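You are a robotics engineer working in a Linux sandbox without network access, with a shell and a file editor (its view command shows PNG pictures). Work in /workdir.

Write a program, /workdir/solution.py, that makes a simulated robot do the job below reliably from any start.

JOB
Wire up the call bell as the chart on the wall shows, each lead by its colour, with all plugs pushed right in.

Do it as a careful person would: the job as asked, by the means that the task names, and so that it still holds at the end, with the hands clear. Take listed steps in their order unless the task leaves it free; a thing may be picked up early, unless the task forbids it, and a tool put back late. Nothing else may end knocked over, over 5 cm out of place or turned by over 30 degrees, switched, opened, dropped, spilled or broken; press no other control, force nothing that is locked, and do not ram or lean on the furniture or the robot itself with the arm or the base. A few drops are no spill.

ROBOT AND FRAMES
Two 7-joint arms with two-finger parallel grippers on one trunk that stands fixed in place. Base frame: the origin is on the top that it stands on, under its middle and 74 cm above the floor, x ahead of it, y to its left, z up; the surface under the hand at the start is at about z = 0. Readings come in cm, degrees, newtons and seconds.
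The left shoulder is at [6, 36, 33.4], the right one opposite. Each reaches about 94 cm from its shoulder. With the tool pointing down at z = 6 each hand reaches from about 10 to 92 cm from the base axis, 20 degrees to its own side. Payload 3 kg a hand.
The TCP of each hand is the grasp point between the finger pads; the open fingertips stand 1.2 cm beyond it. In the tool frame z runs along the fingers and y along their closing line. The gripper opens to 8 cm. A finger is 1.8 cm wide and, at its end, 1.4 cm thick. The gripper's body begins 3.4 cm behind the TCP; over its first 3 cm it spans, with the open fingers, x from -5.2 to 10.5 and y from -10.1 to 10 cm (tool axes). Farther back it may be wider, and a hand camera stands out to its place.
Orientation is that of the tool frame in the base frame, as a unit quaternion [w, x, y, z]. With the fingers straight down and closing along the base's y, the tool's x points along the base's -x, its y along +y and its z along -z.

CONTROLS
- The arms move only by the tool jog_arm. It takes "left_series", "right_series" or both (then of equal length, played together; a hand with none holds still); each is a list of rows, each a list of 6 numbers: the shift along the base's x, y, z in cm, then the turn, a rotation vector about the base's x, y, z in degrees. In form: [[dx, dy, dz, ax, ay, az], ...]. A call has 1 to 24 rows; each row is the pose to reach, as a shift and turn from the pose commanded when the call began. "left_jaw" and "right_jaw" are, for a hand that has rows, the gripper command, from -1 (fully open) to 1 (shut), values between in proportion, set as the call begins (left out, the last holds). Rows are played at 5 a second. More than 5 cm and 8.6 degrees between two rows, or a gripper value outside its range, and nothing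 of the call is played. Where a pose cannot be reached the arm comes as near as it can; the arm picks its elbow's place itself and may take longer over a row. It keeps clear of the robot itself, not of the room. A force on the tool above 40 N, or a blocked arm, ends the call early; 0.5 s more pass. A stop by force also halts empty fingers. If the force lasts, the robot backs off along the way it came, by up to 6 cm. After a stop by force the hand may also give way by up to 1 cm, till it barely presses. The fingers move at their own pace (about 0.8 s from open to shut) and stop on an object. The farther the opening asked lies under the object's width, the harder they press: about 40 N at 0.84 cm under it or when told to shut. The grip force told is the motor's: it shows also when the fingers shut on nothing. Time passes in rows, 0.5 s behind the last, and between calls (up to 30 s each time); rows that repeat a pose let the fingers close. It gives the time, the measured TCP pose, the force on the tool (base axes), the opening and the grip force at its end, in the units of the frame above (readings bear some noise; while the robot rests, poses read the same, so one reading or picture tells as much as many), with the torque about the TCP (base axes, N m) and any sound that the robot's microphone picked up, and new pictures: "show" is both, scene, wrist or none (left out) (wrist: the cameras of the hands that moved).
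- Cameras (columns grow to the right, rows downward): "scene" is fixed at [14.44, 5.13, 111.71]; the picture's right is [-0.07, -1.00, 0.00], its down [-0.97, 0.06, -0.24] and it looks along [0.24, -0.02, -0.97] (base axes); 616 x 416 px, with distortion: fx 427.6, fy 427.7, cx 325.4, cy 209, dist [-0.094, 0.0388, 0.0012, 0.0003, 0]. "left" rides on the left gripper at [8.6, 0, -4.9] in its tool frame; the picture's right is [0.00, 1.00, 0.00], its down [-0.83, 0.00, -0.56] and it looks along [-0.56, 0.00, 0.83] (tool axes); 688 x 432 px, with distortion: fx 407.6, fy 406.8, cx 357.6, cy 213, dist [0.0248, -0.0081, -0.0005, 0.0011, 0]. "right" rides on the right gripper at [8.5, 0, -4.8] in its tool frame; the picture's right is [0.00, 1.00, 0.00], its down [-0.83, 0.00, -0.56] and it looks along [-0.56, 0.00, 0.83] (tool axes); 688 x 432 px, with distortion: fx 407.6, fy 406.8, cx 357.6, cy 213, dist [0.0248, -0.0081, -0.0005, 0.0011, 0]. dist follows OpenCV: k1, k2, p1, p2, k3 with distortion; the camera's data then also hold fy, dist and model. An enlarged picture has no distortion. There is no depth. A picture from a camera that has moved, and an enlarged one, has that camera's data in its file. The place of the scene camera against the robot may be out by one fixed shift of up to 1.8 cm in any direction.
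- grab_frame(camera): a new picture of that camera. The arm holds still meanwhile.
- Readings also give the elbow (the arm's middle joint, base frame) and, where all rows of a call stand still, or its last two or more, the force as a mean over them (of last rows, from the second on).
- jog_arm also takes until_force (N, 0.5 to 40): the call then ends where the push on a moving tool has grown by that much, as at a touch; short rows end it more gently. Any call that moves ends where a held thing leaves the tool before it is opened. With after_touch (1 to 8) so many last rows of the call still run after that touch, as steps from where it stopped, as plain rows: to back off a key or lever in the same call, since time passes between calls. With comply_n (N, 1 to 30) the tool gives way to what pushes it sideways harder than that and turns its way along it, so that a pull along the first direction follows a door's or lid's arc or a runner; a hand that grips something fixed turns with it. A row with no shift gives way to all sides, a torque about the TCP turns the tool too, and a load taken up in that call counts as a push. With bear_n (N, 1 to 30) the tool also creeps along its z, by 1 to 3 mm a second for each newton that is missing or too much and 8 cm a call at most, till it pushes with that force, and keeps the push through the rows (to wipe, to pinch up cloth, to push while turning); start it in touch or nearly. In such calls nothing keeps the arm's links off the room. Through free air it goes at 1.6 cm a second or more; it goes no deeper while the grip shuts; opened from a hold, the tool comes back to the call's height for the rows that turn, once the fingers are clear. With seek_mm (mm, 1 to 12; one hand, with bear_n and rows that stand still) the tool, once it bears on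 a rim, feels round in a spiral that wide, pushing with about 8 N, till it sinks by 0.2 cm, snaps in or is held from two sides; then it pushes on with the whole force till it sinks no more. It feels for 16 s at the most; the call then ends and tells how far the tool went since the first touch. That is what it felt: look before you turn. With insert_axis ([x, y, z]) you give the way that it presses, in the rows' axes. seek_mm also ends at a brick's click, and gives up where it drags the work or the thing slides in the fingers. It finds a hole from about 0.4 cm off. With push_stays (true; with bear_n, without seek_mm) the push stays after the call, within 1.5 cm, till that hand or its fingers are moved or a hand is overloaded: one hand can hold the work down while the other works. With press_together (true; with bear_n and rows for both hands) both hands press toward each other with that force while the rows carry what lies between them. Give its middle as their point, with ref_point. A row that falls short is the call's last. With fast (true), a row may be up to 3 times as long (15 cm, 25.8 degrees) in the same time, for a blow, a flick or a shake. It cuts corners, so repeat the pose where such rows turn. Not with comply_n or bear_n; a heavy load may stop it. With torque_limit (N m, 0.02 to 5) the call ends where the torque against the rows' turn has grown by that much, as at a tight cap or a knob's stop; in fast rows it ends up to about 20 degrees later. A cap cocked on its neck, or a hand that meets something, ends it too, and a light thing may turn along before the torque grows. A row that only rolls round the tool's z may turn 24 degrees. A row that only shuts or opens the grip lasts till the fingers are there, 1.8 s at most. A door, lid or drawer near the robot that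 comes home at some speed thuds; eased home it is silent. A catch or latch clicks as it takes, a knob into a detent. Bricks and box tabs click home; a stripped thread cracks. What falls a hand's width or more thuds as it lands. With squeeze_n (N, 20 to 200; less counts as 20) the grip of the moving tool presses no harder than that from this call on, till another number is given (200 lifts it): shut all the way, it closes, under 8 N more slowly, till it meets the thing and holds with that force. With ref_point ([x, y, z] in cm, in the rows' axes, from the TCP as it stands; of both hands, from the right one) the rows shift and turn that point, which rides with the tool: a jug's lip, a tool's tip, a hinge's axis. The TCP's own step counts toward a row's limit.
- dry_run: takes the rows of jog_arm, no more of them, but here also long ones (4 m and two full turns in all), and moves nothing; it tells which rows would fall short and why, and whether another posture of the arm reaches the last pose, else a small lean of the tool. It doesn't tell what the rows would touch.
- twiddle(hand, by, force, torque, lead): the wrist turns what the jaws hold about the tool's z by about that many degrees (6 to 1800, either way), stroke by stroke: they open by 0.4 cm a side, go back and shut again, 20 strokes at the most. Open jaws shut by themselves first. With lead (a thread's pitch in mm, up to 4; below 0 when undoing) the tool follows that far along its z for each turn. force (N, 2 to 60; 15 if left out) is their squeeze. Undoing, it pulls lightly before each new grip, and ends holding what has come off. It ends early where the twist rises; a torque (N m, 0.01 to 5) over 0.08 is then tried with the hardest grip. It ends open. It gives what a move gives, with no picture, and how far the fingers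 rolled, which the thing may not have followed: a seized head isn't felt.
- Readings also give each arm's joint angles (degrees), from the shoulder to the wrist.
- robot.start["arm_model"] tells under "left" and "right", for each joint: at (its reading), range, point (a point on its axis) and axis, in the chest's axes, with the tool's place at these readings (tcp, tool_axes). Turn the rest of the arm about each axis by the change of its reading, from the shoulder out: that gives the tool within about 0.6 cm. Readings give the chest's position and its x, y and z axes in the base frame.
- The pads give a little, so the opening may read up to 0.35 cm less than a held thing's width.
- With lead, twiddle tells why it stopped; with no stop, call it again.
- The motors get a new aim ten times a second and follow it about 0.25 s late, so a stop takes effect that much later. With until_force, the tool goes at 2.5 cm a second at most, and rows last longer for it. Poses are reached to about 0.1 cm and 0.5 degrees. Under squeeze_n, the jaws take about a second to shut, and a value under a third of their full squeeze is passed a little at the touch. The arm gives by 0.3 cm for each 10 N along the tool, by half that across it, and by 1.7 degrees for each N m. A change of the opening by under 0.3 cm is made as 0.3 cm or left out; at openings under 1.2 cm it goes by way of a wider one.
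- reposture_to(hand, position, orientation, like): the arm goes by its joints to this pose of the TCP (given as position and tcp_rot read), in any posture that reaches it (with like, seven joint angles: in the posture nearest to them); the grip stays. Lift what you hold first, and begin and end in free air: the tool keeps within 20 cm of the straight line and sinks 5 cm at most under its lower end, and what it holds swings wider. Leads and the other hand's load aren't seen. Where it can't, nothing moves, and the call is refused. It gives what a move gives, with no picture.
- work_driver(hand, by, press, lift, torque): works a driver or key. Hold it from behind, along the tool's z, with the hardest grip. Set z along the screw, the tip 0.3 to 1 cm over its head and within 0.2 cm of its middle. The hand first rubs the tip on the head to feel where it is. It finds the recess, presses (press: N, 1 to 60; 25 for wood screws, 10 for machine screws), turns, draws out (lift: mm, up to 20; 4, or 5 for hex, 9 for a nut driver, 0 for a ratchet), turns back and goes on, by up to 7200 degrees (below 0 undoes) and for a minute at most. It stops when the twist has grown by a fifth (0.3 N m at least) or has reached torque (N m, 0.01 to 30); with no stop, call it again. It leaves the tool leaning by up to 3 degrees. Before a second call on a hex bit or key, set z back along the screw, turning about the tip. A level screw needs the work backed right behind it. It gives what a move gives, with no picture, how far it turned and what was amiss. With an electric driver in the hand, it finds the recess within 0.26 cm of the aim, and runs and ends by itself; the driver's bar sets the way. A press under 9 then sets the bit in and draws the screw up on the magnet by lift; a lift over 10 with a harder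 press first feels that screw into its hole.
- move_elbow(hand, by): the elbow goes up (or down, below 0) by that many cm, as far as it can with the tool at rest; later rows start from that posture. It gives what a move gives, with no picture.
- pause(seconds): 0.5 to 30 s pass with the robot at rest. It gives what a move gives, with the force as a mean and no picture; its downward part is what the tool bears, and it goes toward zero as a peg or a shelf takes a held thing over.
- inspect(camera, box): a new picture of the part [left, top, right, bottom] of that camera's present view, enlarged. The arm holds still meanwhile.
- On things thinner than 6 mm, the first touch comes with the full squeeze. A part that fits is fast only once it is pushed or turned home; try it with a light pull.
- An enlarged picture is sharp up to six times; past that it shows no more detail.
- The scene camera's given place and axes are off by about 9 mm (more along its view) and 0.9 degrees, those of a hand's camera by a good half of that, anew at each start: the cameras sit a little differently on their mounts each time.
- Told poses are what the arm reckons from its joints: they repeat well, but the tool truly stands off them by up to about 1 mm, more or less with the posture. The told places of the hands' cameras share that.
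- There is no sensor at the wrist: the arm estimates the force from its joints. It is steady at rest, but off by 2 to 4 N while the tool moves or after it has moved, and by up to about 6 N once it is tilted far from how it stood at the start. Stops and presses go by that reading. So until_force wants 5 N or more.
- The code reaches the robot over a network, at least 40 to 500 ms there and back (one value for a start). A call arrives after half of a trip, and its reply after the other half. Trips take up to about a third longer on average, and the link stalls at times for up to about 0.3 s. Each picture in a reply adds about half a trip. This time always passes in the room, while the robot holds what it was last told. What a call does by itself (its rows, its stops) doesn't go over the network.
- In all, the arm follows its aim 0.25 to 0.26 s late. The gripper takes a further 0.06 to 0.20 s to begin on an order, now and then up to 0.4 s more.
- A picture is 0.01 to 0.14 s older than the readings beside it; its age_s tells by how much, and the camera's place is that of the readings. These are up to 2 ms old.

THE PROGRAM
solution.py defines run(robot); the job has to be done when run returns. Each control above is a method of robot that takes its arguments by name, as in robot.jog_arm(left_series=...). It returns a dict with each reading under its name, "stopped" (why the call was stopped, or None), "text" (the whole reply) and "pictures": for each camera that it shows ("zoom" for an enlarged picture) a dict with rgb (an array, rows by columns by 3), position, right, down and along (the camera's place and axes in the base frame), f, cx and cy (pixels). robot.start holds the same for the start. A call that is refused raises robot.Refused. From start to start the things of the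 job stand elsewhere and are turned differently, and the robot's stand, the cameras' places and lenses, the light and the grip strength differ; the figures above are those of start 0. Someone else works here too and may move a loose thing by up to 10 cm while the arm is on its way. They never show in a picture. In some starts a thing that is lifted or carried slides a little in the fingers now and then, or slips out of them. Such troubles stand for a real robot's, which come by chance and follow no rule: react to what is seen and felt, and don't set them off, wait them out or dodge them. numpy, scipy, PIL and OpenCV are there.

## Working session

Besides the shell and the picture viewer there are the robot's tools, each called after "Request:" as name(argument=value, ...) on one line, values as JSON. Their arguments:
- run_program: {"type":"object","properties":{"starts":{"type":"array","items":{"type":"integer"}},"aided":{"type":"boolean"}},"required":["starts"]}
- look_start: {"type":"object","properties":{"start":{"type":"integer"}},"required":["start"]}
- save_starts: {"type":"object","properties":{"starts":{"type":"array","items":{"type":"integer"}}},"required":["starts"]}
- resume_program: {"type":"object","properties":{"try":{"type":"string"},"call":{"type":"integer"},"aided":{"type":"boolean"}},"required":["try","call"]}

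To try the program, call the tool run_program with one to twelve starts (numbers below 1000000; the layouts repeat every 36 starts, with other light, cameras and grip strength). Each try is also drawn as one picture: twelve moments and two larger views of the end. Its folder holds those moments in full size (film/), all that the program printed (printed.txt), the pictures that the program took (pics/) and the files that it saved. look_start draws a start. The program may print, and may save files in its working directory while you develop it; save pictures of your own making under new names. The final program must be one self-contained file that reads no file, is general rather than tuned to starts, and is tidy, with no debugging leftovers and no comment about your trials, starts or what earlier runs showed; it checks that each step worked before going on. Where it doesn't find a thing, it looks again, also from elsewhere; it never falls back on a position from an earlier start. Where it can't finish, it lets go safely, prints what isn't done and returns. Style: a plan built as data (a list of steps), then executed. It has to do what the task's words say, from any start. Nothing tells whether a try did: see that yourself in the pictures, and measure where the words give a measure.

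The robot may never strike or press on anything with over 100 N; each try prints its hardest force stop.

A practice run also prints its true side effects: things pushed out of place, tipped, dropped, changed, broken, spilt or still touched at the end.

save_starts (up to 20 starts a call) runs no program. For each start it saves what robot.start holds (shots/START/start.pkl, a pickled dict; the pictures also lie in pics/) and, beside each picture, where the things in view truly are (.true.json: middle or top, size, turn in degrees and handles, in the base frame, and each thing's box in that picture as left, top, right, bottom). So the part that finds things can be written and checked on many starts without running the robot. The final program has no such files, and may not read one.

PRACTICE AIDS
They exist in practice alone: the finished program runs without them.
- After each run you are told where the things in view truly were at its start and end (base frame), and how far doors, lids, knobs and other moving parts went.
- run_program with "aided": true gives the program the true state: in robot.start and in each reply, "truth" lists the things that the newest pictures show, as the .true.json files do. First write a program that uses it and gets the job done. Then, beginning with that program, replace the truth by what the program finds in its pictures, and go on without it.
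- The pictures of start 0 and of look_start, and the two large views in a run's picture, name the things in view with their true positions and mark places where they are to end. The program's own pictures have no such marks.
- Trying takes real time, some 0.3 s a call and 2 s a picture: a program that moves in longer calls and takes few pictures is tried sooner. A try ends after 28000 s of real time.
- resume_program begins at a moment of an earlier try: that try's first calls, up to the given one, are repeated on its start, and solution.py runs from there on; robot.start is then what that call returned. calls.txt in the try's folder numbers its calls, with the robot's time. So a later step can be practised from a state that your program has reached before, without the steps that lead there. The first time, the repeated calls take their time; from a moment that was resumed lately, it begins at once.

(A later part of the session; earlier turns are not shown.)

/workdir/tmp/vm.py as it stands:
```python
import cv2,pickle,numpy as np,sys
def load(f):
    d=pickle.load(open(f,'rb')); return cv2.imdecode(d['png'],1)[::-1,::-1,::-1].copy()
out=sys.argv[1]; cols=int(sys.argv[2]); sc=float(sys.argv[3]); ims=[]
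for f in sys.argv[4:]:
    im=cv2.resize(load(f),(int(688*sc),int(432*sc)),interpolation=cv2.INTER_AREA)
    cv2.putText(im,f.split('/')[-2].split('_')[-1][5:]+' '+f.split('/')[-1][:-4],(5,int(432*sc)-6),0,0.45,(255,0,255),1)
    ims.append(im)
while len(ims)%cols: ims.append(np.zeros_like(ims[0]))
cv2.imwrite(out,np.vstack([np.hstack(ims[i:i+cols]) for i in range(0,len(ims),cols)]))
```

Request:
run_program(starts=[101,75,74,89,15,16,18,22,26,27,66,32], aided=true)

```text
start 101: the program ran to its end; ended at 1365 s after 474 calls; force stops 0; side effects: none; picture: runs/020_start101/film.png
truly, at the start (base frame, cm): black lead middle [24.3, 29.3, 1.0]; black plug middle [36.4, 28.5, 1.3], turned -110.0 degrees; black plug middle [34.1, 22.2, 1.3], turned -111.0 degrees; green lead middle [31.3, 24.3, 0.9]; green plug middle [44.3, 23.6, 1.3], turned -108.0 degrees; green plug middle [42.2, 17.1, 1.3], turned -108.0 degrees; red lead middle [19.7, 9.7, 0.7]; red plug middle [31.8, 14.4, 1.3], turned -84.0 degrees; red plug middle [32.5, 7.6, 1.3], turned -84.0 degrees; yellow lead middle [18.3, -11.1, 0.6]; yellow plug middle [30.4, -3.4, 1.3], turned -62.0 degrees; yellow plug middle [29.9, -11.2, 1.3], turned -70.0 degrees; blue lead middle [28.7, -18.8, 0.9]; blue plug middle [42.4, -17.3, 1.3], turned -93.0 degrees; blue plug middle [40.1, -22.8, 1.3], turned -94.0 degrees
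truly, at the end (base frame, cm): black lead middle [38.9, 30.0, 3.0]; black plug middle [49.0, 24.5, 5.1], turned -90.0 degrees; black plug middle [49.0, 35.5, 5.1], turned -90.0 degrees; green lead middle [39.3, 3.4, 2.7]; green plug middle [50.0, -2.5, 5.1], turned -90.0 degrees; green plug middle [50.0, 10.0, 5.1], turned -90.0 degrees; red lead middle [39.6, 6.4, 3.2]; red plug middle [50.0, 19.0, 5.1], turned -90.0 degrees; red plug middle [50.0, -7.0, 5.1], turned -90.0 degrees; yellow lead middle [39.5, -7.2, 3.4]; yellow plug middle [50.0, 5.5, 5.1], turned -90.0 degrees; yellow plug middle [50.0, -20.5, 5.1], turned -90.0 degrees; blue lead middle [42.0, -0.8, 3.5]; blue plug middle [50.0, -16.0, 5.1], turned -90.0 degrees; blue plug middle [50.0, 14.5, 5.1], turned -90.0 degrees
done 10 calls 474 cpu 109

start 75: the program ran to its end; ended at 1218 s after 508 calls; force stops 0; side effects: none; picture: runs/020_start75/film.png
truly, at the start (base frame, cm): black lead middle [26.1, 27.2, 0.8]; black plug middle [37.5, 23.3, 1.3], turned -93.0 degrees; green lead middle [28.6, 10.4, 0.9]; green plug middle [41.4, 13.3, 1.3], turned -92.0 degrees; green plug middle [41.1, 6.5, 1.3], turned -92.0 degrees; red lead middle [21.3, -0.7, 0.7]; red plug middle [33.8, 2.8, 1.3], turned -89.0 degrees; red plug middle [33.9, -3.9, 1.3], turned -89.0 degrees; yellow lead middle [28.7, -17.2, 0.9]; yellow plug middle [39.2, -9.2, 1.3], turned -65.0 degrees; yellow plug middle [41.5, -15.8, 1.3], turned -67.0 degrees; blue lead middle [26.4, -25.0, 0.9]; blue plug middle [38.1, -20.0, 1.3], turned -86.0 degrees; blue plug middle [39.6, -27.0, 1.3], turned -85.0 degrees
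truly, at the end (base frame, cm): black lead middle [37.7, 25.2, 2.9]; black plug middle [49.0, 30.5, 5.1], turned -90.0 degrees; black plug middle [49.0, 19.5, 5.1], turned -91.0 degrees; green lead middle [39.3, -1.3, 2.8]; green plug middle [50.0, -7.5, 5.1], turned -90.0 degrees; green plug middle [50.0, 5.0, 5.1], turned -90.0 degrees; red lead middle [39.5, 1.0, 3.3]; red plug middle [50.0, 14.0, 5.1], turned -90.0 degrees; red plug middle [50.0, -12.0, 5.1], turned -90.0 degrees; yellow lead middle [37.0, -16.2, 2.4]; yellow plug middle [50.0, -25.5, 5.1], turned 90.0 degrees; yellow plug middle [42.9, -13.9, 1.3], turned 26.0 degrees; blue lead middle [42.1, -5.7, 3.5]; blue plug middle [50.0, -21.0, 5.1], turned -91.0 degrees; blue plug middle [50.0, 9.5, 5.1], turned -90.0 degrees
could not wire the yellow lead: a yellow plug lies where it cannot be taken
could not wire the yellow lead: a yellow plug lies where it cannot be taken
could not wire the yellow lead: a yellow plug lies where it cannot be taken
could not wire the yellow lead: a yellow plug lies where it cannot be taken
done 9 calls 508 cpu 109
not done: the yellow lead is not pushed home at both ends

start 74: the program ran to its end; ended at 2549 s after 1015 calls; force stops 1, the hardest at 40 N; side effects: none; picture: runs/020_start74/film.png
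truly, at the start (base frame, cm): black lead middle [27.4, 18.8, 0.9]; black plug middle [37.7, 25.1, 1.3], turned -75.0 degrees; black plug middle [39.5, 18.5, 1.3], turned -75.0 degrees; green lead middle [21.7, 14.3, 0.8]; green plug middle [34.8, 13.1, 1.3], turned -109.0 degrees; green plug middle [32.0, 6.4, 1.3], turned -111.0 degrees; red lead middle [31.7, 6.0, 0.9]; red plug middle [44.7, 7.3, 1.3], turned -100.0 degrees; red plug middle [43.6, 0.6, 1.3], turned -100.0 degrees; yellow lead middle [20.3, -10.0, 0.7]; yellow plug middle [32.9, -6.8, 1.3], turned -91.0 degrees; yellow plug middle [32.8, -13.5, 1.3], turned -91.0 degrees; blue lead middle [24.9, -27.2, 0.7]; blue plug middle [35.9, -20.3, 1.3], turned -72.0 degrees
truly, at the end (base frame, cm): black lead middle [38.0, 23.2, 2.8]; black plug middle [48.9, 30.5, 5.1], turned -89.0 degrees; black plug middle [49.0, 19.5, 5.1], turned -90.0 degrees; green lead middle [39.7, -0.7, 3.0]; green plug middle [49.9, -7.5, 5.1], turned -90.0 degrees; green plug middle [50.0, 5.0, 5.1], turned -90.0 degrees; red lead middle [39.5, 0.7, 3.1]; red plug middle [50.0, 14.0, 5.1], turned -90.0 degrees; red plug middle [49.9, -12.0, 5.1], turned -90.0 degrees; yellow lead middle [20.3, -13.4, 0.7]; yellow plug middle [33.0, -15.1, 1.3], turned -105.0 degrees; yellow plug middle [32.2, -16.4, 1.3], turned -97.0 degrees; blue lead middle [42.0, -5.6, 4.4]; blue plug middle [50.0, -21.0, 5.1], turned -90.0 degrees; blue plug middle [50.0, 9.5, 5.1], turned -90.0 degrees
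could not wire the red lead: the red plug was moved
could not wire the red lead: the red plug was moved
could not wire the red lead: the red plug was moved
could not wire the black lead: something lies under the fingers
could not wire the black lead: something lies under the fingers
could not wire the black lead: something lies under the fingers
could not wire the yellow lead: no loose yellow plug was found
could not wire the yellow lead: no loose yellow plug was found
could not wire the yellow lead: no loose yellow plug was found
could not wire the black lead: the black plugs were not found again
could not wire the black lead: the black plugs were not found again
could not wire the yellow lead: no loose yellow plug was found
could not wire the yellow lead: no loose yellow plug was found
could not wire the yellow lead: no loose yellow plug was found
could not wire the yellow lead: it is taking too long
could not wire the yellow lead: it is taking too long
done 8 calls 1015 cpu 377
not done: the yellow lead is not pushed home at both ends

start 89: the program ran to its end; ended at 1661 s after 609 calls; force stops 0; side effects: none; picture: runs/020_start89/film.png
truly, at the start (base frame, cm): black lead middle [29.9, 15.9, 0.9]; black plug middle [38.6, 24.5, 1.3], turned -61.0 degrees; black plug middle [41.5, 18.5, 1.3], turned -64.0 degrees; green lead middle [25.5, 9.6, 1.1]; green plug middle [38.8, 12.4, 1.3], turned -85.0 degrees; green plug middle [37.2, 8.2, 1.3], turned -78.0 degrees; red lead middle [28.9, 2.0, 1.0]; red plug middle [41.3, 3.0, 1.3], turned -102.0 degrees; red plug middle [41.2, -3.7, 1.3], turned -104.0 degrees; yellow lead middle [27.4, -10.9, 0.9]; yellow plug middle [40.4, -9.4, 1.3], turned -98.0 degrees; yellow plug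 middle [39.4, -16.1, 1.3], turned -98.0 degrees; blue lead middle [29.1, -25.0, 0.9]; blue plug middle [41.6, -21.4, 1.3], turned -89.0 degrees; blue plug middle [41.7, -28.2, 1.3], turned -89.0 degrees
truly, at the end (base frame, cm): black lead middle [37.7, 25.1, 2.9]; black plug middle [49.0, 30.5, 5.1], turned -90.0 degrees; black plug middle [49.0, 19.5, 5.1], turned -90.0 degrees; green lead middle [39.2, -0.9, 2.8]; green plug middle [50.0, -7.5, 5.1], turned -90.0 degrees; green plug middle [50.0, 5.0, 5.1], turned -90.0 degrees; red lead middle [39.7, 1.6, 3.0]; red plug middle [50.0, 14.0, 5.1], turned -90.0 degrees; red plug middle [50.0, -12.0, 5.1], turned -90.0 degrees; yellow lead middle [39.6, -12.3, 2.9]; yellow plug middle [50.0, 0.5, 5.1], turned -90.0 degrees; yellow plug middle [50.0, -25.5, 5.1], turned -90.0 degrees; blue lead middle [42.0, -5.7, 3.9]; blue plug middle [50.0, -21.0, 5.1], turned -90.0 degrees; blue plug middle [50.0, 9.5, 5.1], turned -90.0 degrees
done 10 calls 609 cpu 226

start 15: the program ran to its end; ended at 2516 s after 929 calls; force stops 0; side effects: none; picture: runs/020_start15/film.png
truly, at the start (base frame, cm): black lead middle [30.4, 26.7, 0.9]; black plug middle [42.3, 24.7, 1.3], turned -116.0 degrees; black plug middle [39.4, 18.6, 1.3], turned -116.0 degrees; green lead middle [27.2, 10.6, 1.0]; green plug middle [40.3, 13.5, 1.3], turned -90.0 degrees; green plug middle [39.2, 7.2, 1.3], turned -91.0 degrees; red lead middle [23.7, 3.1, 0.9]; red plug middle [36.7, 2.7, 1.3], turned -108.0 degrees; red plug middle [34.9, -3.8, 1.3], turned -105.0 degrees; yellow lead middle [29.1, -8.2, 0.9]; yellow plug middle [42.1, -9.1, 1.3], turned -109.0 degrees; yellow plug middle [39.9, -15.5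, 1.3], turned -109.0 degrees; blue lead middle [26.5, -24.3, 0.8]; blue plug middle [38.7, -19.8, 1.3], turned -85.0 degrees; blue plug middle [39.3, -26.6, 1.3], turned -85.0 degrees
truly, at the end (base frame, cm): black lead middle [37.7, 25.2, 2.9]; black plug middle [49.0, 30.5, 5.1], turned -90.0 degrees; black plug middle [49.0, 19.5, 5.1], turned -90.0 degrees; green lead middle [38.4, -0.5, 2.9]; green plug middle [50.0, 5.0, 5.1], turned -90.0 degrees; green plug middle [50.0, -7.5, 5.1], turned -90.0 degrees; red lead middle [36.0, -7.0, 2.0]; red plug middle [44.9, -7.3, 1.3], turned -99.0 degrees; red plug middle [50.0, -12.0, 5.1], turned -90.0 degrees; yellow lead middle [39.8, -12.6, 2.6]; yellow plug middle [50.0, 0.5, 5.1], turned -90.0 degrees; yellow plug middle [50.0, -25.5, 5.1], turned -90.0 degrees; blue lead middle [41.5, -5.4, 4.2]; blue plug middle [50.0, -21.0, 5.1], turned -90.0 degrees; blue plug middle [50.0, 9.5, 5.1], turned -89.0 degrees
could not wire the red lead: a red plug lies where it cannot be taken
could not wire the green lead: reposture_to was refused: it found no way there; nothing moved
could not wire the red lead: a red plug lies where it cannot be taken
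could not wire the red lead: a red plug lies where it cannot be taken
could not wire the red lead: the fingers did not get their hold
could not wire the red lead: it is taking too long
done 9 calls 928 cpu 343
not done: the red lead is not pushed home at both ends

start 16: the program ran to its end; ended at 1004 s after 427 calls; force stops 1, the hardest at 40 N; side effects: none; picture: runs/020_start16/film.png
truly, at the start (base frame, cm): black lead middle [29.7, 32.0, 0.9]; black plug middle [41.3, 28.9, 1.3], turned -122.0 degrees; black plug middle [37.8, 23.1, 1.3], turned -122.0 degrees; green lead middle [24.2, 15.4, 0.8]; green plug middle [37.2, 14.5, 1.3], turned -109.0 degrees; green plug middle [35.0, 8.1, 1.3], turned -109.0 degrees; red lead middle [27.0, -3.3, 0.9]; red plug middle [38.4, 3.0, 1.3], turned -76.0 degrees; red plug middle [40.1, -3.5, 1.3], turned -76.0 degrees; yellow lead middle [32.0, -12.2, 0.9]; yellow plug middle [44.5, -8.8, 1.3], turned -90.0 degrees; yellow plug middle [44.5, -15.6, 1.3], turned -90.0 degrees; blue lead middle [31.4, -25.1, 0.9]; blue plug middle [43.9, -21.1, 1.3], turned -87.0 degrees; blue plug middle [44.2, -27.9, 1.3], turned -87.0 degrees
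truly, at the end (base frame, cm): black lead middle [37.7, 25.2, 2.9]; black plug middle [49.0, 30.5, 5.0], turned -90.0 degrees; black plug middle [49.0, 19.5, 5.1], turned -90.0 degrees; green lead middle [39.2, -1.3, 3.0]; green plug middle [50.0, -7.5, 5.1], turned -90.0 degrees; green plug middle [50.0, 5.0, 5.1], turned -90.0 degrees; red lead middle [39.6, 1.0, 2.9]; red plug middle [50.0, 14.0, 5.1], turned -89.0 degrees; red plug middle [50.0, -12.0, 5.1], turned -90.0 degrees; yellow lead middle [39.6, -12.4, 2.7]; yellow plug middle [50.0, 0.5, 5.1], turned -90.0 degrees; yellow plug middle [49.9, -25.5, 5.1], turned -90.0 degrees; blue lead middle [41.7, -5.7, 3.8]; blue plug middle [50.0, -21.0, 5.1], turned -90.0 degrees; blue plug middle [50.0, 9.5, 5.1], turned -90.0 degrees
done 10 calls 427 cpu 69

start 18: the program ran to its end; ended at 1210 s after 436 calls; force stops 0; side effects: none; picture: runs/020_start18/film.png
truly, at the start (base frame, cm): black lead middle [21.6, 21.1, 0.8]; black plug middle [32.7, 25.1, 1.3], turned -84.0 degrees; black plug middle [33.4, 19.8, 1.3], turned -84.0 degrees; green lead middle [22.4, 16.7, 0.8]; green plug middle [35.4, 12.5, 1.3], turned -116.0 degrees; green plug middle [30.8, 7.7, 1.3], turned -120.0 degrees; red lead middle [28.2, 3.3, 0.9]; red plug middle [41.2, 3.5, 1.3], turned -104.0 degrees; red plug middle [39.5, -3.1, 1.3], turned -104.0 degrees; yellow lead middle [26.3, -15.2, 0.9]; yellow plug middle [37.9, -9.3, 1.3], turned -78.0 degrees; yellow plug middle [39.3, -15.9, 1.3], turned -78.0 degrees; blue lead middle [28.9, -23.7, 0.9]; blue plug middle [41.7, -20.8, 1.3], turned -92.0 degrees; blue plug middle [41.4, -27.6, 1.3], turned -92.0 degrees
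truly, at the end (base frame, cm): black lead middle [39.6, 20.5, 2.9]; black plug middle [49.0, 30.5, 5.1], turned -89.0 degrees; black plug middle [49.0, 19.5, 5.1], turned -90.0 degrees; green lead middle [41.3, 4.5, 3.3]; green plug middle [50.0, 5.0, 5.1], turned -90.0 degrees; green plug middle [50.0, -7.5, 5.1], turned -90.0 degrees; red lead middle [39.7, 1.2, 2.9]; red plug middle [50.0, 14.0, 5.1], turned -90.0 degrees; red plug middle [50.0, -12.0, 5.1], turned -90.0 degrees; yellow lead middle [39.6, -12.3, 3.1]; yellow plug middle [50.0, 0.5, 5.1], turned -90.0 degrees; yellow plug middle [50.0, -25.5, 5.1], turned -90.0 degrees; blue lead middle [42.2, -5.8, 3.6]; blue plug middle [50.0, -21.0, 5.1], turned -90.0 degrees; blue plug middle [50.0, 9.5, 5.1], turned -90.0 degrees
done 10 calls 436 cpu 73

start 22: the program ran to its end; ended at 1336 s after 540 calls; force stops 0; side effects: none; picture: runs/020_start22/film.png
truly, at the start (base frame, cm): black lead middle [17.3, 21.4, 0.6]; black plug middle [29.1, 23.8, 1.3], turned -95.0 degrees; black plug middle [28.6, 17.0, 1.3], turned -95.0 degrees; green lead middle [25.4, 12.2, 0.8]; green plug middle [37.9, 15.8, 1.3], turned -89.0 degrees; green plug middle [38.0, 9.0, 1.3], turned -89.0 degrees; red lead middle [27.9, -3.1, 1.0]; red plug middle [38.5, 3.0, 1.3], turned -75.0 degrees; red plug middle [41.6, -3.4, 1.3], turned -84.0 degrees; yellow lead middle [26.5, -7.0, 1.0]; yellow plug middle [39.1, -9.5, 1.3], turned -111.0 degrees; yellow plug middle [36.8, -14.8, 1.3], turned -114.0 degrees; blue lead middle [29.4, -23.7, 0.9]; blue plug middle [42.0, -20.3, 1.3], turned -90.0 degrees; blue plug middle [42.0, -27.1, 1.3], turned -90.0 degrees
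truly, at the end (base frame, cm): black lead middle [37.7, 25.2, 2.9]; black plug middle [49.0, 30.5, 5.1], turned -90.0 degrees; black plug middle [49.0, 19.5, 5.1], turned -90.0 degrees; green lead middle [39.2, -1.3, 3.0]; green plug middle [50.0, -7.5, 5.1], turned -90.0 degrees; green plug middle [50.0, 5.0, 5.1], turned -90.0 degrees; red lead middle [39.6, 1.2, 2.9]; red plug middle [50.0, 14.0, 5.1], turned -90.0 degrees; red plug middle [50.0, -12.0, 5.1], turned -90.0 degrees; yellow lead middle [39.7, -12.3, 2.7]; yellow plug middle [50.0, 0.5, 5.1], turned -90.0 degrees; yellow plug middle [50.0, -25.5, 5.1], turned -90.0 degrees; blue lead middle [41.6, -5.7, 3.8]; blue plug middle [50.0, -21.0, 5.1], turned -90.0 degrees; blue plug middle [50.0, 9.5, 5.1], turned -89.0 degrees
done 10 calls 540 cpu 119

start 26: the program ran to its end; ended at 1339 s after 523 calls; force stops 0; side effects: none; picture: runs/020_start26/film.png
truly, at the start (base frame, cm): black lead middle [22.2, 16.5, 0.8]; black plug middle [35.4, 18.4, 1.3], turned -93.0 degrees; black plug middle [31.2, 8.5, 1.4], turned -111.0 degrees; green lead middle [31.3, 9.0, 0.9]; green plug middle [43.5, 13.0, 1.3], turned -93.0 degrees; green plug middle [44.2, 6.2, 1.3], turned -86.0 degrees; red lead middle [25.9, -2.9, 0.8]; red plug middle [37.9, 2.2, 1.3], turned -82.0 degrees; red plug middle [38.9, -4.5, 1.3], turned -82.0 degrees; yellow lead middle [23.8, -13.3, 0.9]; yellow plug middle [36.1, -8.9, 1.3], turned -85.0 degrees; yellow plug middle [36.6, -15.8, 1.3], turned -86.0 degrees; blue lead middle [30.5, -20.2, 0.9]; blue plug middle [43.5, -20.3, 1.3], turned -106.0 degrees; blue plug middle [41.9, -26.9, 1.3], turned -105.0 degrees
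truly, at the end (base frame, cm): black lead middle [39.0, 25.1, 3.0]; black plug middle [49.0, 19.5, 5.1], turned -91.0 degrees; black plug middle [49.0, 30.5, 5.2], turned -92.0 degrees; green lead middle [39.2, -0.9, 2.8]; green plug middle [50.0, -7.5, 5.1], turned -91.0 degrees; green plug middle [50.0, 5.0, 5.1], turned -90.0 degrees; red lead middle [39.6, 1.2, 3.0]; red plug middle [50.0, 14.0, 5.1], turned -90.0 degrees; red plug middle [50.0, -12.0, 5.1], turned -90.0 degrees; yellow lead middle [39.6, -12.6, 3.0]; yellow plug middle [50.0, 0.5, 5.1], turned -90.0 degrees; yellow plug middle [50.0, -25.5, 5.1], turned -90.0 degrees; blue lead middle [41.6, -5.7, 3.7]; blue plug middle [50.0, -21.0, 5.1], turned -90.0 degrees; blue plug middle [50.0, 9.5, 5.1], turned -90.0 degrees
could not wire the black lead: the black plug is not home
done 10 calls 523 cpu 107

start 27: the program ran to its end; ended at 1469 s after 600 calls; force stops 0; side effects: none; picture: runs/020_start27/film.png
truly, at the start (base frame, cm): black lead middle [18.4, 18.5, 0.7]; black plug middle [29.4, 23.5, 1.3], turned -82.0 degrees; black plug middle [30.3, 16.8, 1.3], turned -82.0 degrees; green lead middle [29.7, 9.0, 0.9]; green plug middle [42.1, 13.0, 1.3], turned -87.0 degrees; green plug middle [42.5, 6.2, 1.3], turned -87.0 degrees; red lead middle [24.8, 0.1, 1.0]; red plug middle [37.6, 2.6, 1.3], turned -94.0 degrees; red plug middle [37.1, -4.1, 1.3], turned -94.0 degrees; yellow lead middle [32.7, -3.4, 0.9]; yellow plug middle [45.7, -3.5, 1.3], turned -106.0 degrees; yellow plug middle [43.9, -10.0, 1.3], turned -106.0 degrees; blue lead middle [32.0, -18.3, 0.9]; blue plug middle [45.0, -16.8, 1.3], turned -98.0 degrees; blue plug middle [44.0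, -23.5, 1.3], turned -98.0 degrees
truly, at the end (base frame, cm): black lead middle [37.7, 25.1, 3.0]; black plug middle [49.0, 30.5, 5.1], turned -90.0 degrees; black plug middle [48.9, 19.5, 5.2], turned -90.0 degrees; green lead middle [39.3, -1.1, 2.7]; green plug middle [50.0, -7.5, 5.1], turned -90.0 degrees; green plug middle [50.0, 5.0, 5.1], turned -90.0 degrees; red lead middle [40.1, 2.0, 3.0]; red plug middle [50.0, 14.0, 5.1], turned -90.0 degrees; red plug middle [50.0, -12.0, 5.1], turned -90.0 degrees; yellow lead middle [40.3, -11.0, 2.9]; yellow plug middle [50.0, 0.5, 5.1], turned -90.0 degrees; yellow plug middle [50.0, -25.5, 5.1], turned -90.0 degrees; blue lead middle [40.8, -6.2, 3.4]; blue plug middle [50.0, 9.5, 5.1], turned -90.0 degrees; blue plug middle [50.0, -21.0, 5.1], turned -90.0 degrees
done 10 calls 600 cpu 117

start 66: the program ran to its end; ended at 1736 s after 640 calls; force stops 0; side effects: none; picture: runs/020_start66/film.png
truly, at the start (base frame, cm): black lead middle [22.8, 15.8, 0.8]; black plug middle [34.6, 18.7, 1.3], turned -93.0 degrees; black plug middle [34.3, 11.9, 1.3], turned -93.0 degrees; green lead middle [18.9, 4.2, 0.8]; green plug middle [32.1, 4.8, 1.3], turned -95.0 degrees; green plug middle [30.5, -0.9, 1.3], turned -102.0 degrees; red lead middle [31.2, 7.1, 0.9]; red plug middle [44.3, 7.7, 1.3], turned -103.0 degrees; red plug middle [42.7, 1.2, 1.3], turned -103.0 degrees; yellow lead middle [32.5, -9.2, 0.9]; yellow plug middle [44.6, -4.5, 1.3], turned -86.0 degrees; yellow plug middle [45.1, -11.3, 1.3], turned -86.0 degrees; blue lead middle [24.5, -19.1, 0.8]; blue plug middle [35.3, -11.8, 1.3], turned -71.0 degrees; blue plug middle [37.5, -18.2, 1.3], turned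 -71.0 degrees
truly, at the end (base frame, cm): black lead middle [37.7, 25.2, 2.9]; black plug middle [49.0, 30.5, 5.1], turned -90.0 degrees; black plug middle [49.0, 19.5, 5.1], turned -90.0 degrees; green lead middle [37.8, -1.0, 2.8]; green plug middle [50.0, 5.0, 5.1], turned -90.0 degrees; green plug middle [50.0, -7.5, 5.1], turned -90.0 degrees; red lead middle [39.4, 1.0, 3.5]; red plug middle [50.0, 14.0, 5.1], turned -90.0 degrees; red plug middle [50.0, -12.0, 5.1], turned -90.0 degrees; yellow lead middle [39.6, -12.5, 2.8]; yellow plug middle [49.9, 0.5, 5.1], turned -90.0 degrees; yellow plug middle [50.0, -25.5, 5.1], turned -90.0 degrees; blue lead middle [41.1, -5.7, 2.8]; blue plug middle [50.0, 9.5, 5.1], turned -89.0 degrees; blue plug middle [50.0, -21.0, 5.1], turned -90.0 degrees
done 10 calls 640 cpu 191

start 32: the program ran to its end; ended at 1428 s after 538 calls; force stops 0; side effects: none; picture: runs/020_start32/film.png
truly, at the start (base frame, cm): black lead middle [29.7, 20.7, 0.9]; black plug middle [39.6, 27.7, 1.3], turned -71.0 degrees; black plug middle [41.8, 21.3, 1.3], turned -71.0 degrees; green lead middle [24.1, 8.1, 0.8]; green plug middle [35.8, 13.8, 1.3], turned -79.0 degrees; green plug middle [37.1, 7.2, 1.3], turned -79.0 degrees; red lead middle [29.3, -2.8, 0.9]; red plug middle [41.5, 1.8, 1.3], turned -85.0 degrees; red plug middle [42.1, -5.0, 1.3], turned -85.0 degrees; yellow lead middle [21.8, -14.4, 0.7]; yellow plug middle [33.9, -9.7, 1.3], turned -84.0 degrees; yellow plug middle [34.7, -16.4, 1.3], turned -84.0 degrees; blue lead middle [31.2, -19.3, 0.9]; blue plug middle [44.1, -15.4, 1.3], turned -112.0 degrees; blue plug middle [41.6, -21.7, 1.3], turned -112.0 degrees
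truly, at the end (base frame, cm): black lead middle [37.7, 25.2, 2.9]; black plug middle [49.0, 30.5, 5.1], turned -90.0 degrees; black plug middle [49.0, 19.5, 5.1], turned -90.0 degrees; green lead middle [39.3, -1.6, 2.8]; green plug middle [50.0, -7.5, 5.1], turned -90.0 degrees; green plug middle [50.0, 5.0, 5.1], turned -90.0 degrees; red lead middle [39.7, 1.1, 2.7]; red plug middle [50.0, 14.0, 5.1], turned -90.0 degrees; red plug middle [50.0, -12.0, 5.1], turned -90.0 degrees; yellow lead middle [39.9, -11.4, 3.3]; yellow plug middle [50.0, 0.5, 5.1], turned -90.0 degrees; yellow plug middle [50.0, -25.5, 5.1], turned -90.0 degrees; blue lead middle [41.2, -6.8, 3.7]; blue plug middle [50.0, 9.5, 5.1], turned -89.0 degrees; blue plug middle [50.0, -21.0, 5.1], turned -90.0 degrees
done 10 calls 538 cpu 228
```

```bash
cd /workdir && cp -r src tmp/src_020 && cat tmp/ov.sh tmp/sl.sh tmp/tops.sh; grep -l leant runs/020*/printed.txt runs/020*/log.txt; ls runs/020_start74 | head -20; tmp/ov.sh runs/020_start74 | cut -c1-220
```

```text
#!/bin/bash
for r in "$@"; do echo "## $r"; awk '/^#[0-9]/{n=$1} /^=====|SETBACK|^   plug|moving|ORDER|HOOKED|leant|CHECK/{print n, $0}' $r/log.txt | sed 's/array//g; s/np.float64//g; s/  */ /g; s/out \[-\?0\. -\?0\. -\?0\.\] //' | cut -c1-170; done
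#!/bin/bash
awk -v a=$2 -v b=$3 '/^#[0-9]/{n=substr($1,2)+0} n>=a&&n<=b' runs/$1/log.txt | sed "s/jog_arm //; s/reposture_to/REP/; s/(left hand)//; s/(right hand)//; s/'until_force'/uf/; s/stopped in row/STOP/; s/: the force on the tool changed.*//; s/; the commanded.*//; s/_jaw//; s/ t=[0-9.]*//; s/ g=[0-9.]*//; s/, /,/g; s/np.float64//g; s/array//g" | cut -c1-170
#!/bin/bash
# usage: tops.sh run call... : the top view of each study
r=$1; shift; fs=""
for n in "$@"; do f=$(ls runs/$r/v*_study.pkl | awk -v n=$n '{k=substr($0,index($0,"/v")+2,4)+0; if(k<=n) a[++i]=$0} END{print a[i-2]}'); fs="$fs $f"; done
python3 tmp/vm.py tmp/m.png 3 0.66 $fs
calls.txt
film
film.png
log.txt
pics
printed.txt
s0058.pk
s0077.pk
s0104.pk
s0139.pk
s0165.pk
s0186.pk
s0213.pk
s0231.pk
s0249.pk
s0267.pk
s0283.pk
s0299.pk
s0325.pk
s0357.pk
## runs/020_start74
 ===== find the sockets
#36 ===== read the chart
#47 ORDER ('green', 'black', 'red', 'blue', 'yellow')
#47 ===== wire the green lead
#58 plug green [32.5 6.3 1.2] -21 to 5 push 10.8 ('right', -0.0) cable 13 [(([35.2, 13. , 1.2]), 59, (0.9))]
#58 moving lever 0 skew 0 crowd 0.0 awk 0.8 snag 0.0 [32.5 6.3 1.2] -> [35.6 5. 1.3] -11 trouble 0.0 cost 4.5
#77 plug green [35.4 5.2 1.3] -14 to 5 push 2.5 ('right', -0.0) cable 14 [(([35.2, 13.1, 1.2]), 59, (1.6))]
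#104 plug green [36.3 16.7 1.3] 9 to -7 push 0.0 ('right', 0.0) cable 15 []
#128 ORDER ('red', 'black', 'blue', 'yellow')
#128 ===== wire the red lead
#139 plug red [45.2 7.2 1.3] -10 to 14 push 0.1 ('right', -0.0) cable 14 [(([44.1, 0.5, 1.3]), -21, (115.7))]
#139 moving lever 0 skew 0 crowd 0.0 awk 3.1 snag 8.0 [44.1 0.5 1.3] -> [ 41. -10.4 1.3] -25 trouble 0.0 cost 16.3
#165 plug red [45.4 7.3 1.3] 1 to 14 push 2.0 ('right', -0.0) cable 15 [(([42.5, -5.3, 1.2]), -28, (59.2))]
#165 moving lever 10 skew 0 crowd 0.0 awk 5.6 snag 0.3 [42.5 -5.3 1.2] -> [ 40.9 -14.5 1.3] -25 trouble 0.0 cost 27.1
#186 plug red [ 40.8 -10.7 1.3] -9 to -12 push 0.0 ('left', 0.0) cable 14 []
#213 plug red [42.9 8. 1.3] 32 to 14 push 37.8 ('right', -0.0) cable 15 []
#213 moving lever 6 skew 28 crowd 0.3 awk 7.8 snag 0.6 [42.9 8. 1.3] -> [36.4 8.5 1.3] 58 trouble 0.0 cost 16.0
#231 plug red [37.9 8. 1.3] 49 to 14 push 7.2 ('right', -0.0) cable 15 []
#231 moving lever 12 skew 0 crowd 0.0 awk 5.6 snag 0.0 [37.9 8. 1.3] -> [34.7 8.1 1.3] 62 trouble 3.9 cost 19.9
#249 plug red [34.8 1.7 1.3] 49 to 14 push 36.2 ('left', 8.0) out [-3.5 -4.1 -0. ] cable 8 []
#249 moving lever 5 skew 0 crowd 0.0 awk 3.4 snag 0.0 [34.8 1.7 1.3] -> [37.9 -4.4 1.3] 46 trouble 0.0 cost 12.8
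#267 plug red [35.3 -3. 1.3] 77 to 14 push 87.2 None out [-0.8 -3.4 -0. ] cable 15 []
#267 moving lever 0 skew 0 crowd 1.3 awk 4.8 snag 1.4 [35.3 -3. 1.3] -> [33.6 4.5 1.3] 83 trouble 0.0 cost 14.0
#271 SETBACK Setback('the red plug was moved') 
#274 ===== wire the red lead
#283 plug red [35.3 -3. 1.3] 76 to 14 push 78.7 None out [-1.2 -5. -0. ] cable 15 []
#283 moving lever 0 skew 0 crowd 0.5 awk 4.8 snag 1.2 [35.3 -3. 1.3] -> [33.6 4.5 1.3] 83 trouble 0.0 cost 12.6
#287 SETBACK Setback('the red plug was moved') 
#290 ===== wire the red lead
#299 plug red [35.3 -3. 1.3] 77 to 14 push 81.6 None out [-1.2 -5.1 -0. ] cable 15 []
#299 moving lever 0 skew 0 crowd 0.8 awk 4.8 snag 0.7 [35.3 -3. 1.3] -> [33.6 4.5 1.3] 83 trouble 0.0 cost 12.6
#303 SETBACK Setback('the red plug was moved') 
#314 ORDER ('black', 'blue', 'yellow')
#314 ===== wire the black lead
#325 plug black [35.2 17.6 1.3] 70 to 31 push 0.0 ('right', -0.0) cable 15 [(([38.6, 14.3, 1.3]), -39, (0.0))]
#357 plug black [50. 14.5 1.3] 52 to 20 push 0.0 None cable 15 []
#357 moving lever 1 skew -52 crowd 0.0 awk 7.2 snag 0.0 [50. 14.5 1.3] -> [44.5 12.8 1.3] -19 trouble 0.0 cost 10.2
#362 SETBACK Setback('something lies under the fingers') 
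#364 ===== wire the black lead
#374 plug black [50. 14.5 1.3] 52 to 20 push 0.0 None cable 15 []
#374 moving lever 1 skew -52 crowd 0.0 awk 7.2 snag 0.0 [50. 14.5 1.3] -> [44.5 12.8 1.3] -19 trouble 0.0 cost 10.2
#379 SETBACK Setback('something lies under the fingers') 
#381 ===== wire the black lead
#391 plug black [50. 14.5 1.3] 52 to 20 push 0.0 None cable 15 []
#391 moving lever 1 skew -52 crowd 0.0 awk 7.2 snag 0.0 [50. 14.5 1.3] -> [44.5 12.8 1.3] -18 trouble 0.0 cost 10.2
#396 SETBACK Setback('something lies under the fingers') 
#406 ORDER ('blue', 'yellow')
#406 ===== wire the blue lead
#415 plug blue [ 36.4 -20.1 1.3] 18 to -21 push 13.2 ('left', 0.0) cable 13 [(([ 38.5, -26.6, 1.3]), -45, (0.0))]
#415 moving lever 0 skew 0 crowd 0.0 awk 2.8 snag 0.0 [ 36.4 -20.1 1.3] -> [ 41. -22. 1.3] 4 trouble 0.0 cost 5.2
#434 plug blue [ 40.6 -22. 1.3] 11 to -21 push 0.7 ('left', 0.0) cable 14 [(([ 38.5, -26.6, 1.3]), -45, (0.0))]
#459 plug blue [ 39.3 -31. 1.3] -35 to 10 push 0.0 ('left', -0.0) cable 15 []
#485 ORDER ('yellow',)
#485 ===== wire the yellow lead
#517 SETBACK Setback('no loose yellow plug was found') 
#517 ===== wire the yellow lead
#549 SETBACK Setback('no loose yellow plug was found') 
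#549 ===== wire the yellow lead
#581 SETBACK Setback('no loose yellow plug was found') 
#581 ===== check all plugs
#587 CHECK black 31 0.9 -0.03 0.0 0 True
#587 CHECK black 20 0.0 0.05 -0.03 0 False
#587 CHECK red 14 0.0 -0.01 -0.03 0 False
#590 CHECK blue 10 0.95 -0.03 0.08 0 True
#590 CHECK green 5 0.95 -0.01 0.01 0 True
#590 CHECK yellow 1 0.0 0.06 -0.03 0 False
#590 CHECK green -7 0.93 0.07 0.02 -1 True
#596 CHECK red -12 0.86 0.09 -0.12 1 True
#596 CHECK blue -21 0.91 0.02 -0.11 0 True
#596 CHECK yellow -25 0.0 0.02 -0.05 0 False
#606 ORDER ('black', 'red', 'yellow')
#606 ===== wire the black lead
#619 plug black [49.9 14.4 1.3] 53 to 20 push 87.3 None cable 15 []
#619 moving lever 13 skew 0 crowd 0.0 awk 8.2 snag 0.0 [49.9 14.4 1.3] -> [44.4 11.2 1.3] -19 trouble 0.0 cost 17.7
#641 plug black [49.7 7.4 1.3] 16 to 20 push 35.3 None cable 15 []
#641 moving lever 12 skew 0 crowd 0.0 awk 6.1 snag 0.0 [49.7 7.4 1.3] -> [45.2 9.6 1.3] -15 trouble 0.0 cost 17.4
#668 SETBACK Setback('the black plugs were not found again') 
#668 ===== wire the black lead
#686 SETBACK Setback('the black plugs were not found again') 
#686 ===== wire the black lead
#698 plug black [41.4 0. 1.3] -44 to 20 push 192.2 None out [-2.3 2.2 0. ] cable 15 []
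#698 moving lever 6 skew 0 crowd 0.0 awk 3.6 snag 0.0 [41.4 0. 1.3] -> [34.9 5.6 1.3] -70 trouble 0.0 cost 8.1
#716 plug black [33.7 5.2 1.3] -68 to 20 push 0.0 None cable 15 []
#716 moving lever 0 skew 0 crowd 0.0 awk 0.8 snag 0.0 [33.7 5.2 1.3] -> [37. 5.4 1.3] -55 trouble 0.0 cost 2.0
#735 plug black [37.1 5.4 1.3] -56 to 20 push 0.0 None cable 15 []
#735 moving lever 0 skew 0 crowd 0.0 awk 0.6 snag 0.0 [37.1 5.4 1.3] -> [37.1 8.4 1.3] -56 trouble 0.0 cost 1.8
#754 plug black [37.2 8.4 1.3] -54 to 20 push 0.0 None cable 15 []
#754 moving lever 0 skew 0 crowd 0.0 awk 0.6 snag 0.0 [37.2 8.4 1.3] -> [40.4 8.7 1.3] -41 trouble 0.0 cost 1.8
#773 plug black [40.4 8.8 1.3] -41 to 20 push 0.0 ('right', -0.0) cable 15 []
#797 ORDER ('red', 'yellow')
#797 ===== wire the red lead
#809 plug red [35.6 -1. 1.3] 56 to 14 push 0.0 None out [-2.1 -3.1 -0. ] cable 15 []
#809 moving lever 0 skew 0 crowd 0.0 awk 2.2 snag 0.2 [35.6 -1. 1.3] -> [29.1 8.2 1.3] 75 trouble 0.0 cost 8.4
#828 plug red [28.7 8.2 1.3] 84 to 14 push 0.0 ('right', -0.0) cable 12 []
#852 ORDER ('yellow',)
#852 ===== wire the yellow lead
#884 SETBACK Setback('no loose yellow plug was found') 
#884 ===== wire the yellow lead
#916 SETBACK Setback('no loose yellow plug was found') 
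#916 ===== wire the yellow lead
#948 SETBACK Setback('no loose yellow plug was found') 
#948 ===== check all plugs
#954 CHECK black 31 0.9 0.02 -0.0 1 True
#954 CHECK black 20 0.86 -0.01 0.04 0 True
#954 CHECK red 14 0.9 -0.06 0.02 0 True
#957 CHECK blue 10 0.93 0.02 0.05 0 True
#957 CHECK green 5 0.94 0.05 0.02 0 True
#957 CHECK yellow 1 0.0 0.06 -0.03 0 False
#957 CHECK green -7 0.93 0.1 0.02 -1 True
#963 CHECK red -12 0.87 0.06 -0.14 0 True
#963 CHECK blue -21 0.91 -0.04 -0.11 0 True
#963 CHECK yellow -25 0.0 0.02 -0.05 0 False
#973 ORDER ('yellow',)
#973 ===== wire the yellow lead
#973 SETBACK Blocked('it is taking too long') 
#973 ===== check all plugs
#979 CHECK black 31 0.9 0.04 0.02 1 True
#979 CHECK black 20 0.86 -0.02 0.05 0 True
#979 CHECK red 14 0.9 -0.05 0.02 0 True
#982 CHECK blue 10 0.92 -0.0 0.07 0 True
#982 CHECK green 5 0.95 -0.01 0.03 0 True
#982 CHECK yellow 1 0.0 0.06 -0.03 0 False
#982 CHECK green -7 0.93 0.07 0.02 -1 True
#988 CHECK red -12 0.88 0.07 -0.12 1 True
#988 CHECK blue -21 0.91 -0.01 -0.1 0 True
#988 CHECK yellow -25 0.0 0.02 -0.05 0 False
#998 ORDER ('yellow',)
#998 ===== wire the yellow lead
#998 SETBACK Blocked('it is taking too long') 
#998 ===== check all plugs
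#1004 CHECK black 31 0.9 0.02 0.02 1 True
#1004 CHECK black 20 0.84 -0.01 0.05 0 True
#1004 CHECK red 14 0.88 -0.05 0.05 0 True
#1007 CHECK blue 10 0.93 -0.01 0.05 0 True
#1007 CHECK green 5 0.95 -0.01 0.01 0 True
#1007 CHECK yellow 1 0.0 0.05 -0.03 0 False
#1007 CHECK green -7 0.93 0.07 0.03 0 True
#1013 CHECK red -12 0.87 0.09 -0.12 1 True
#1013 CHECK blue -21 0.91 0.02 -0.1 0 True
#1013 CHECK yellow -25 0.0 0.02 -0.05 0 False
#1013 ===== let go
#1013 ===== take the hands clear
```

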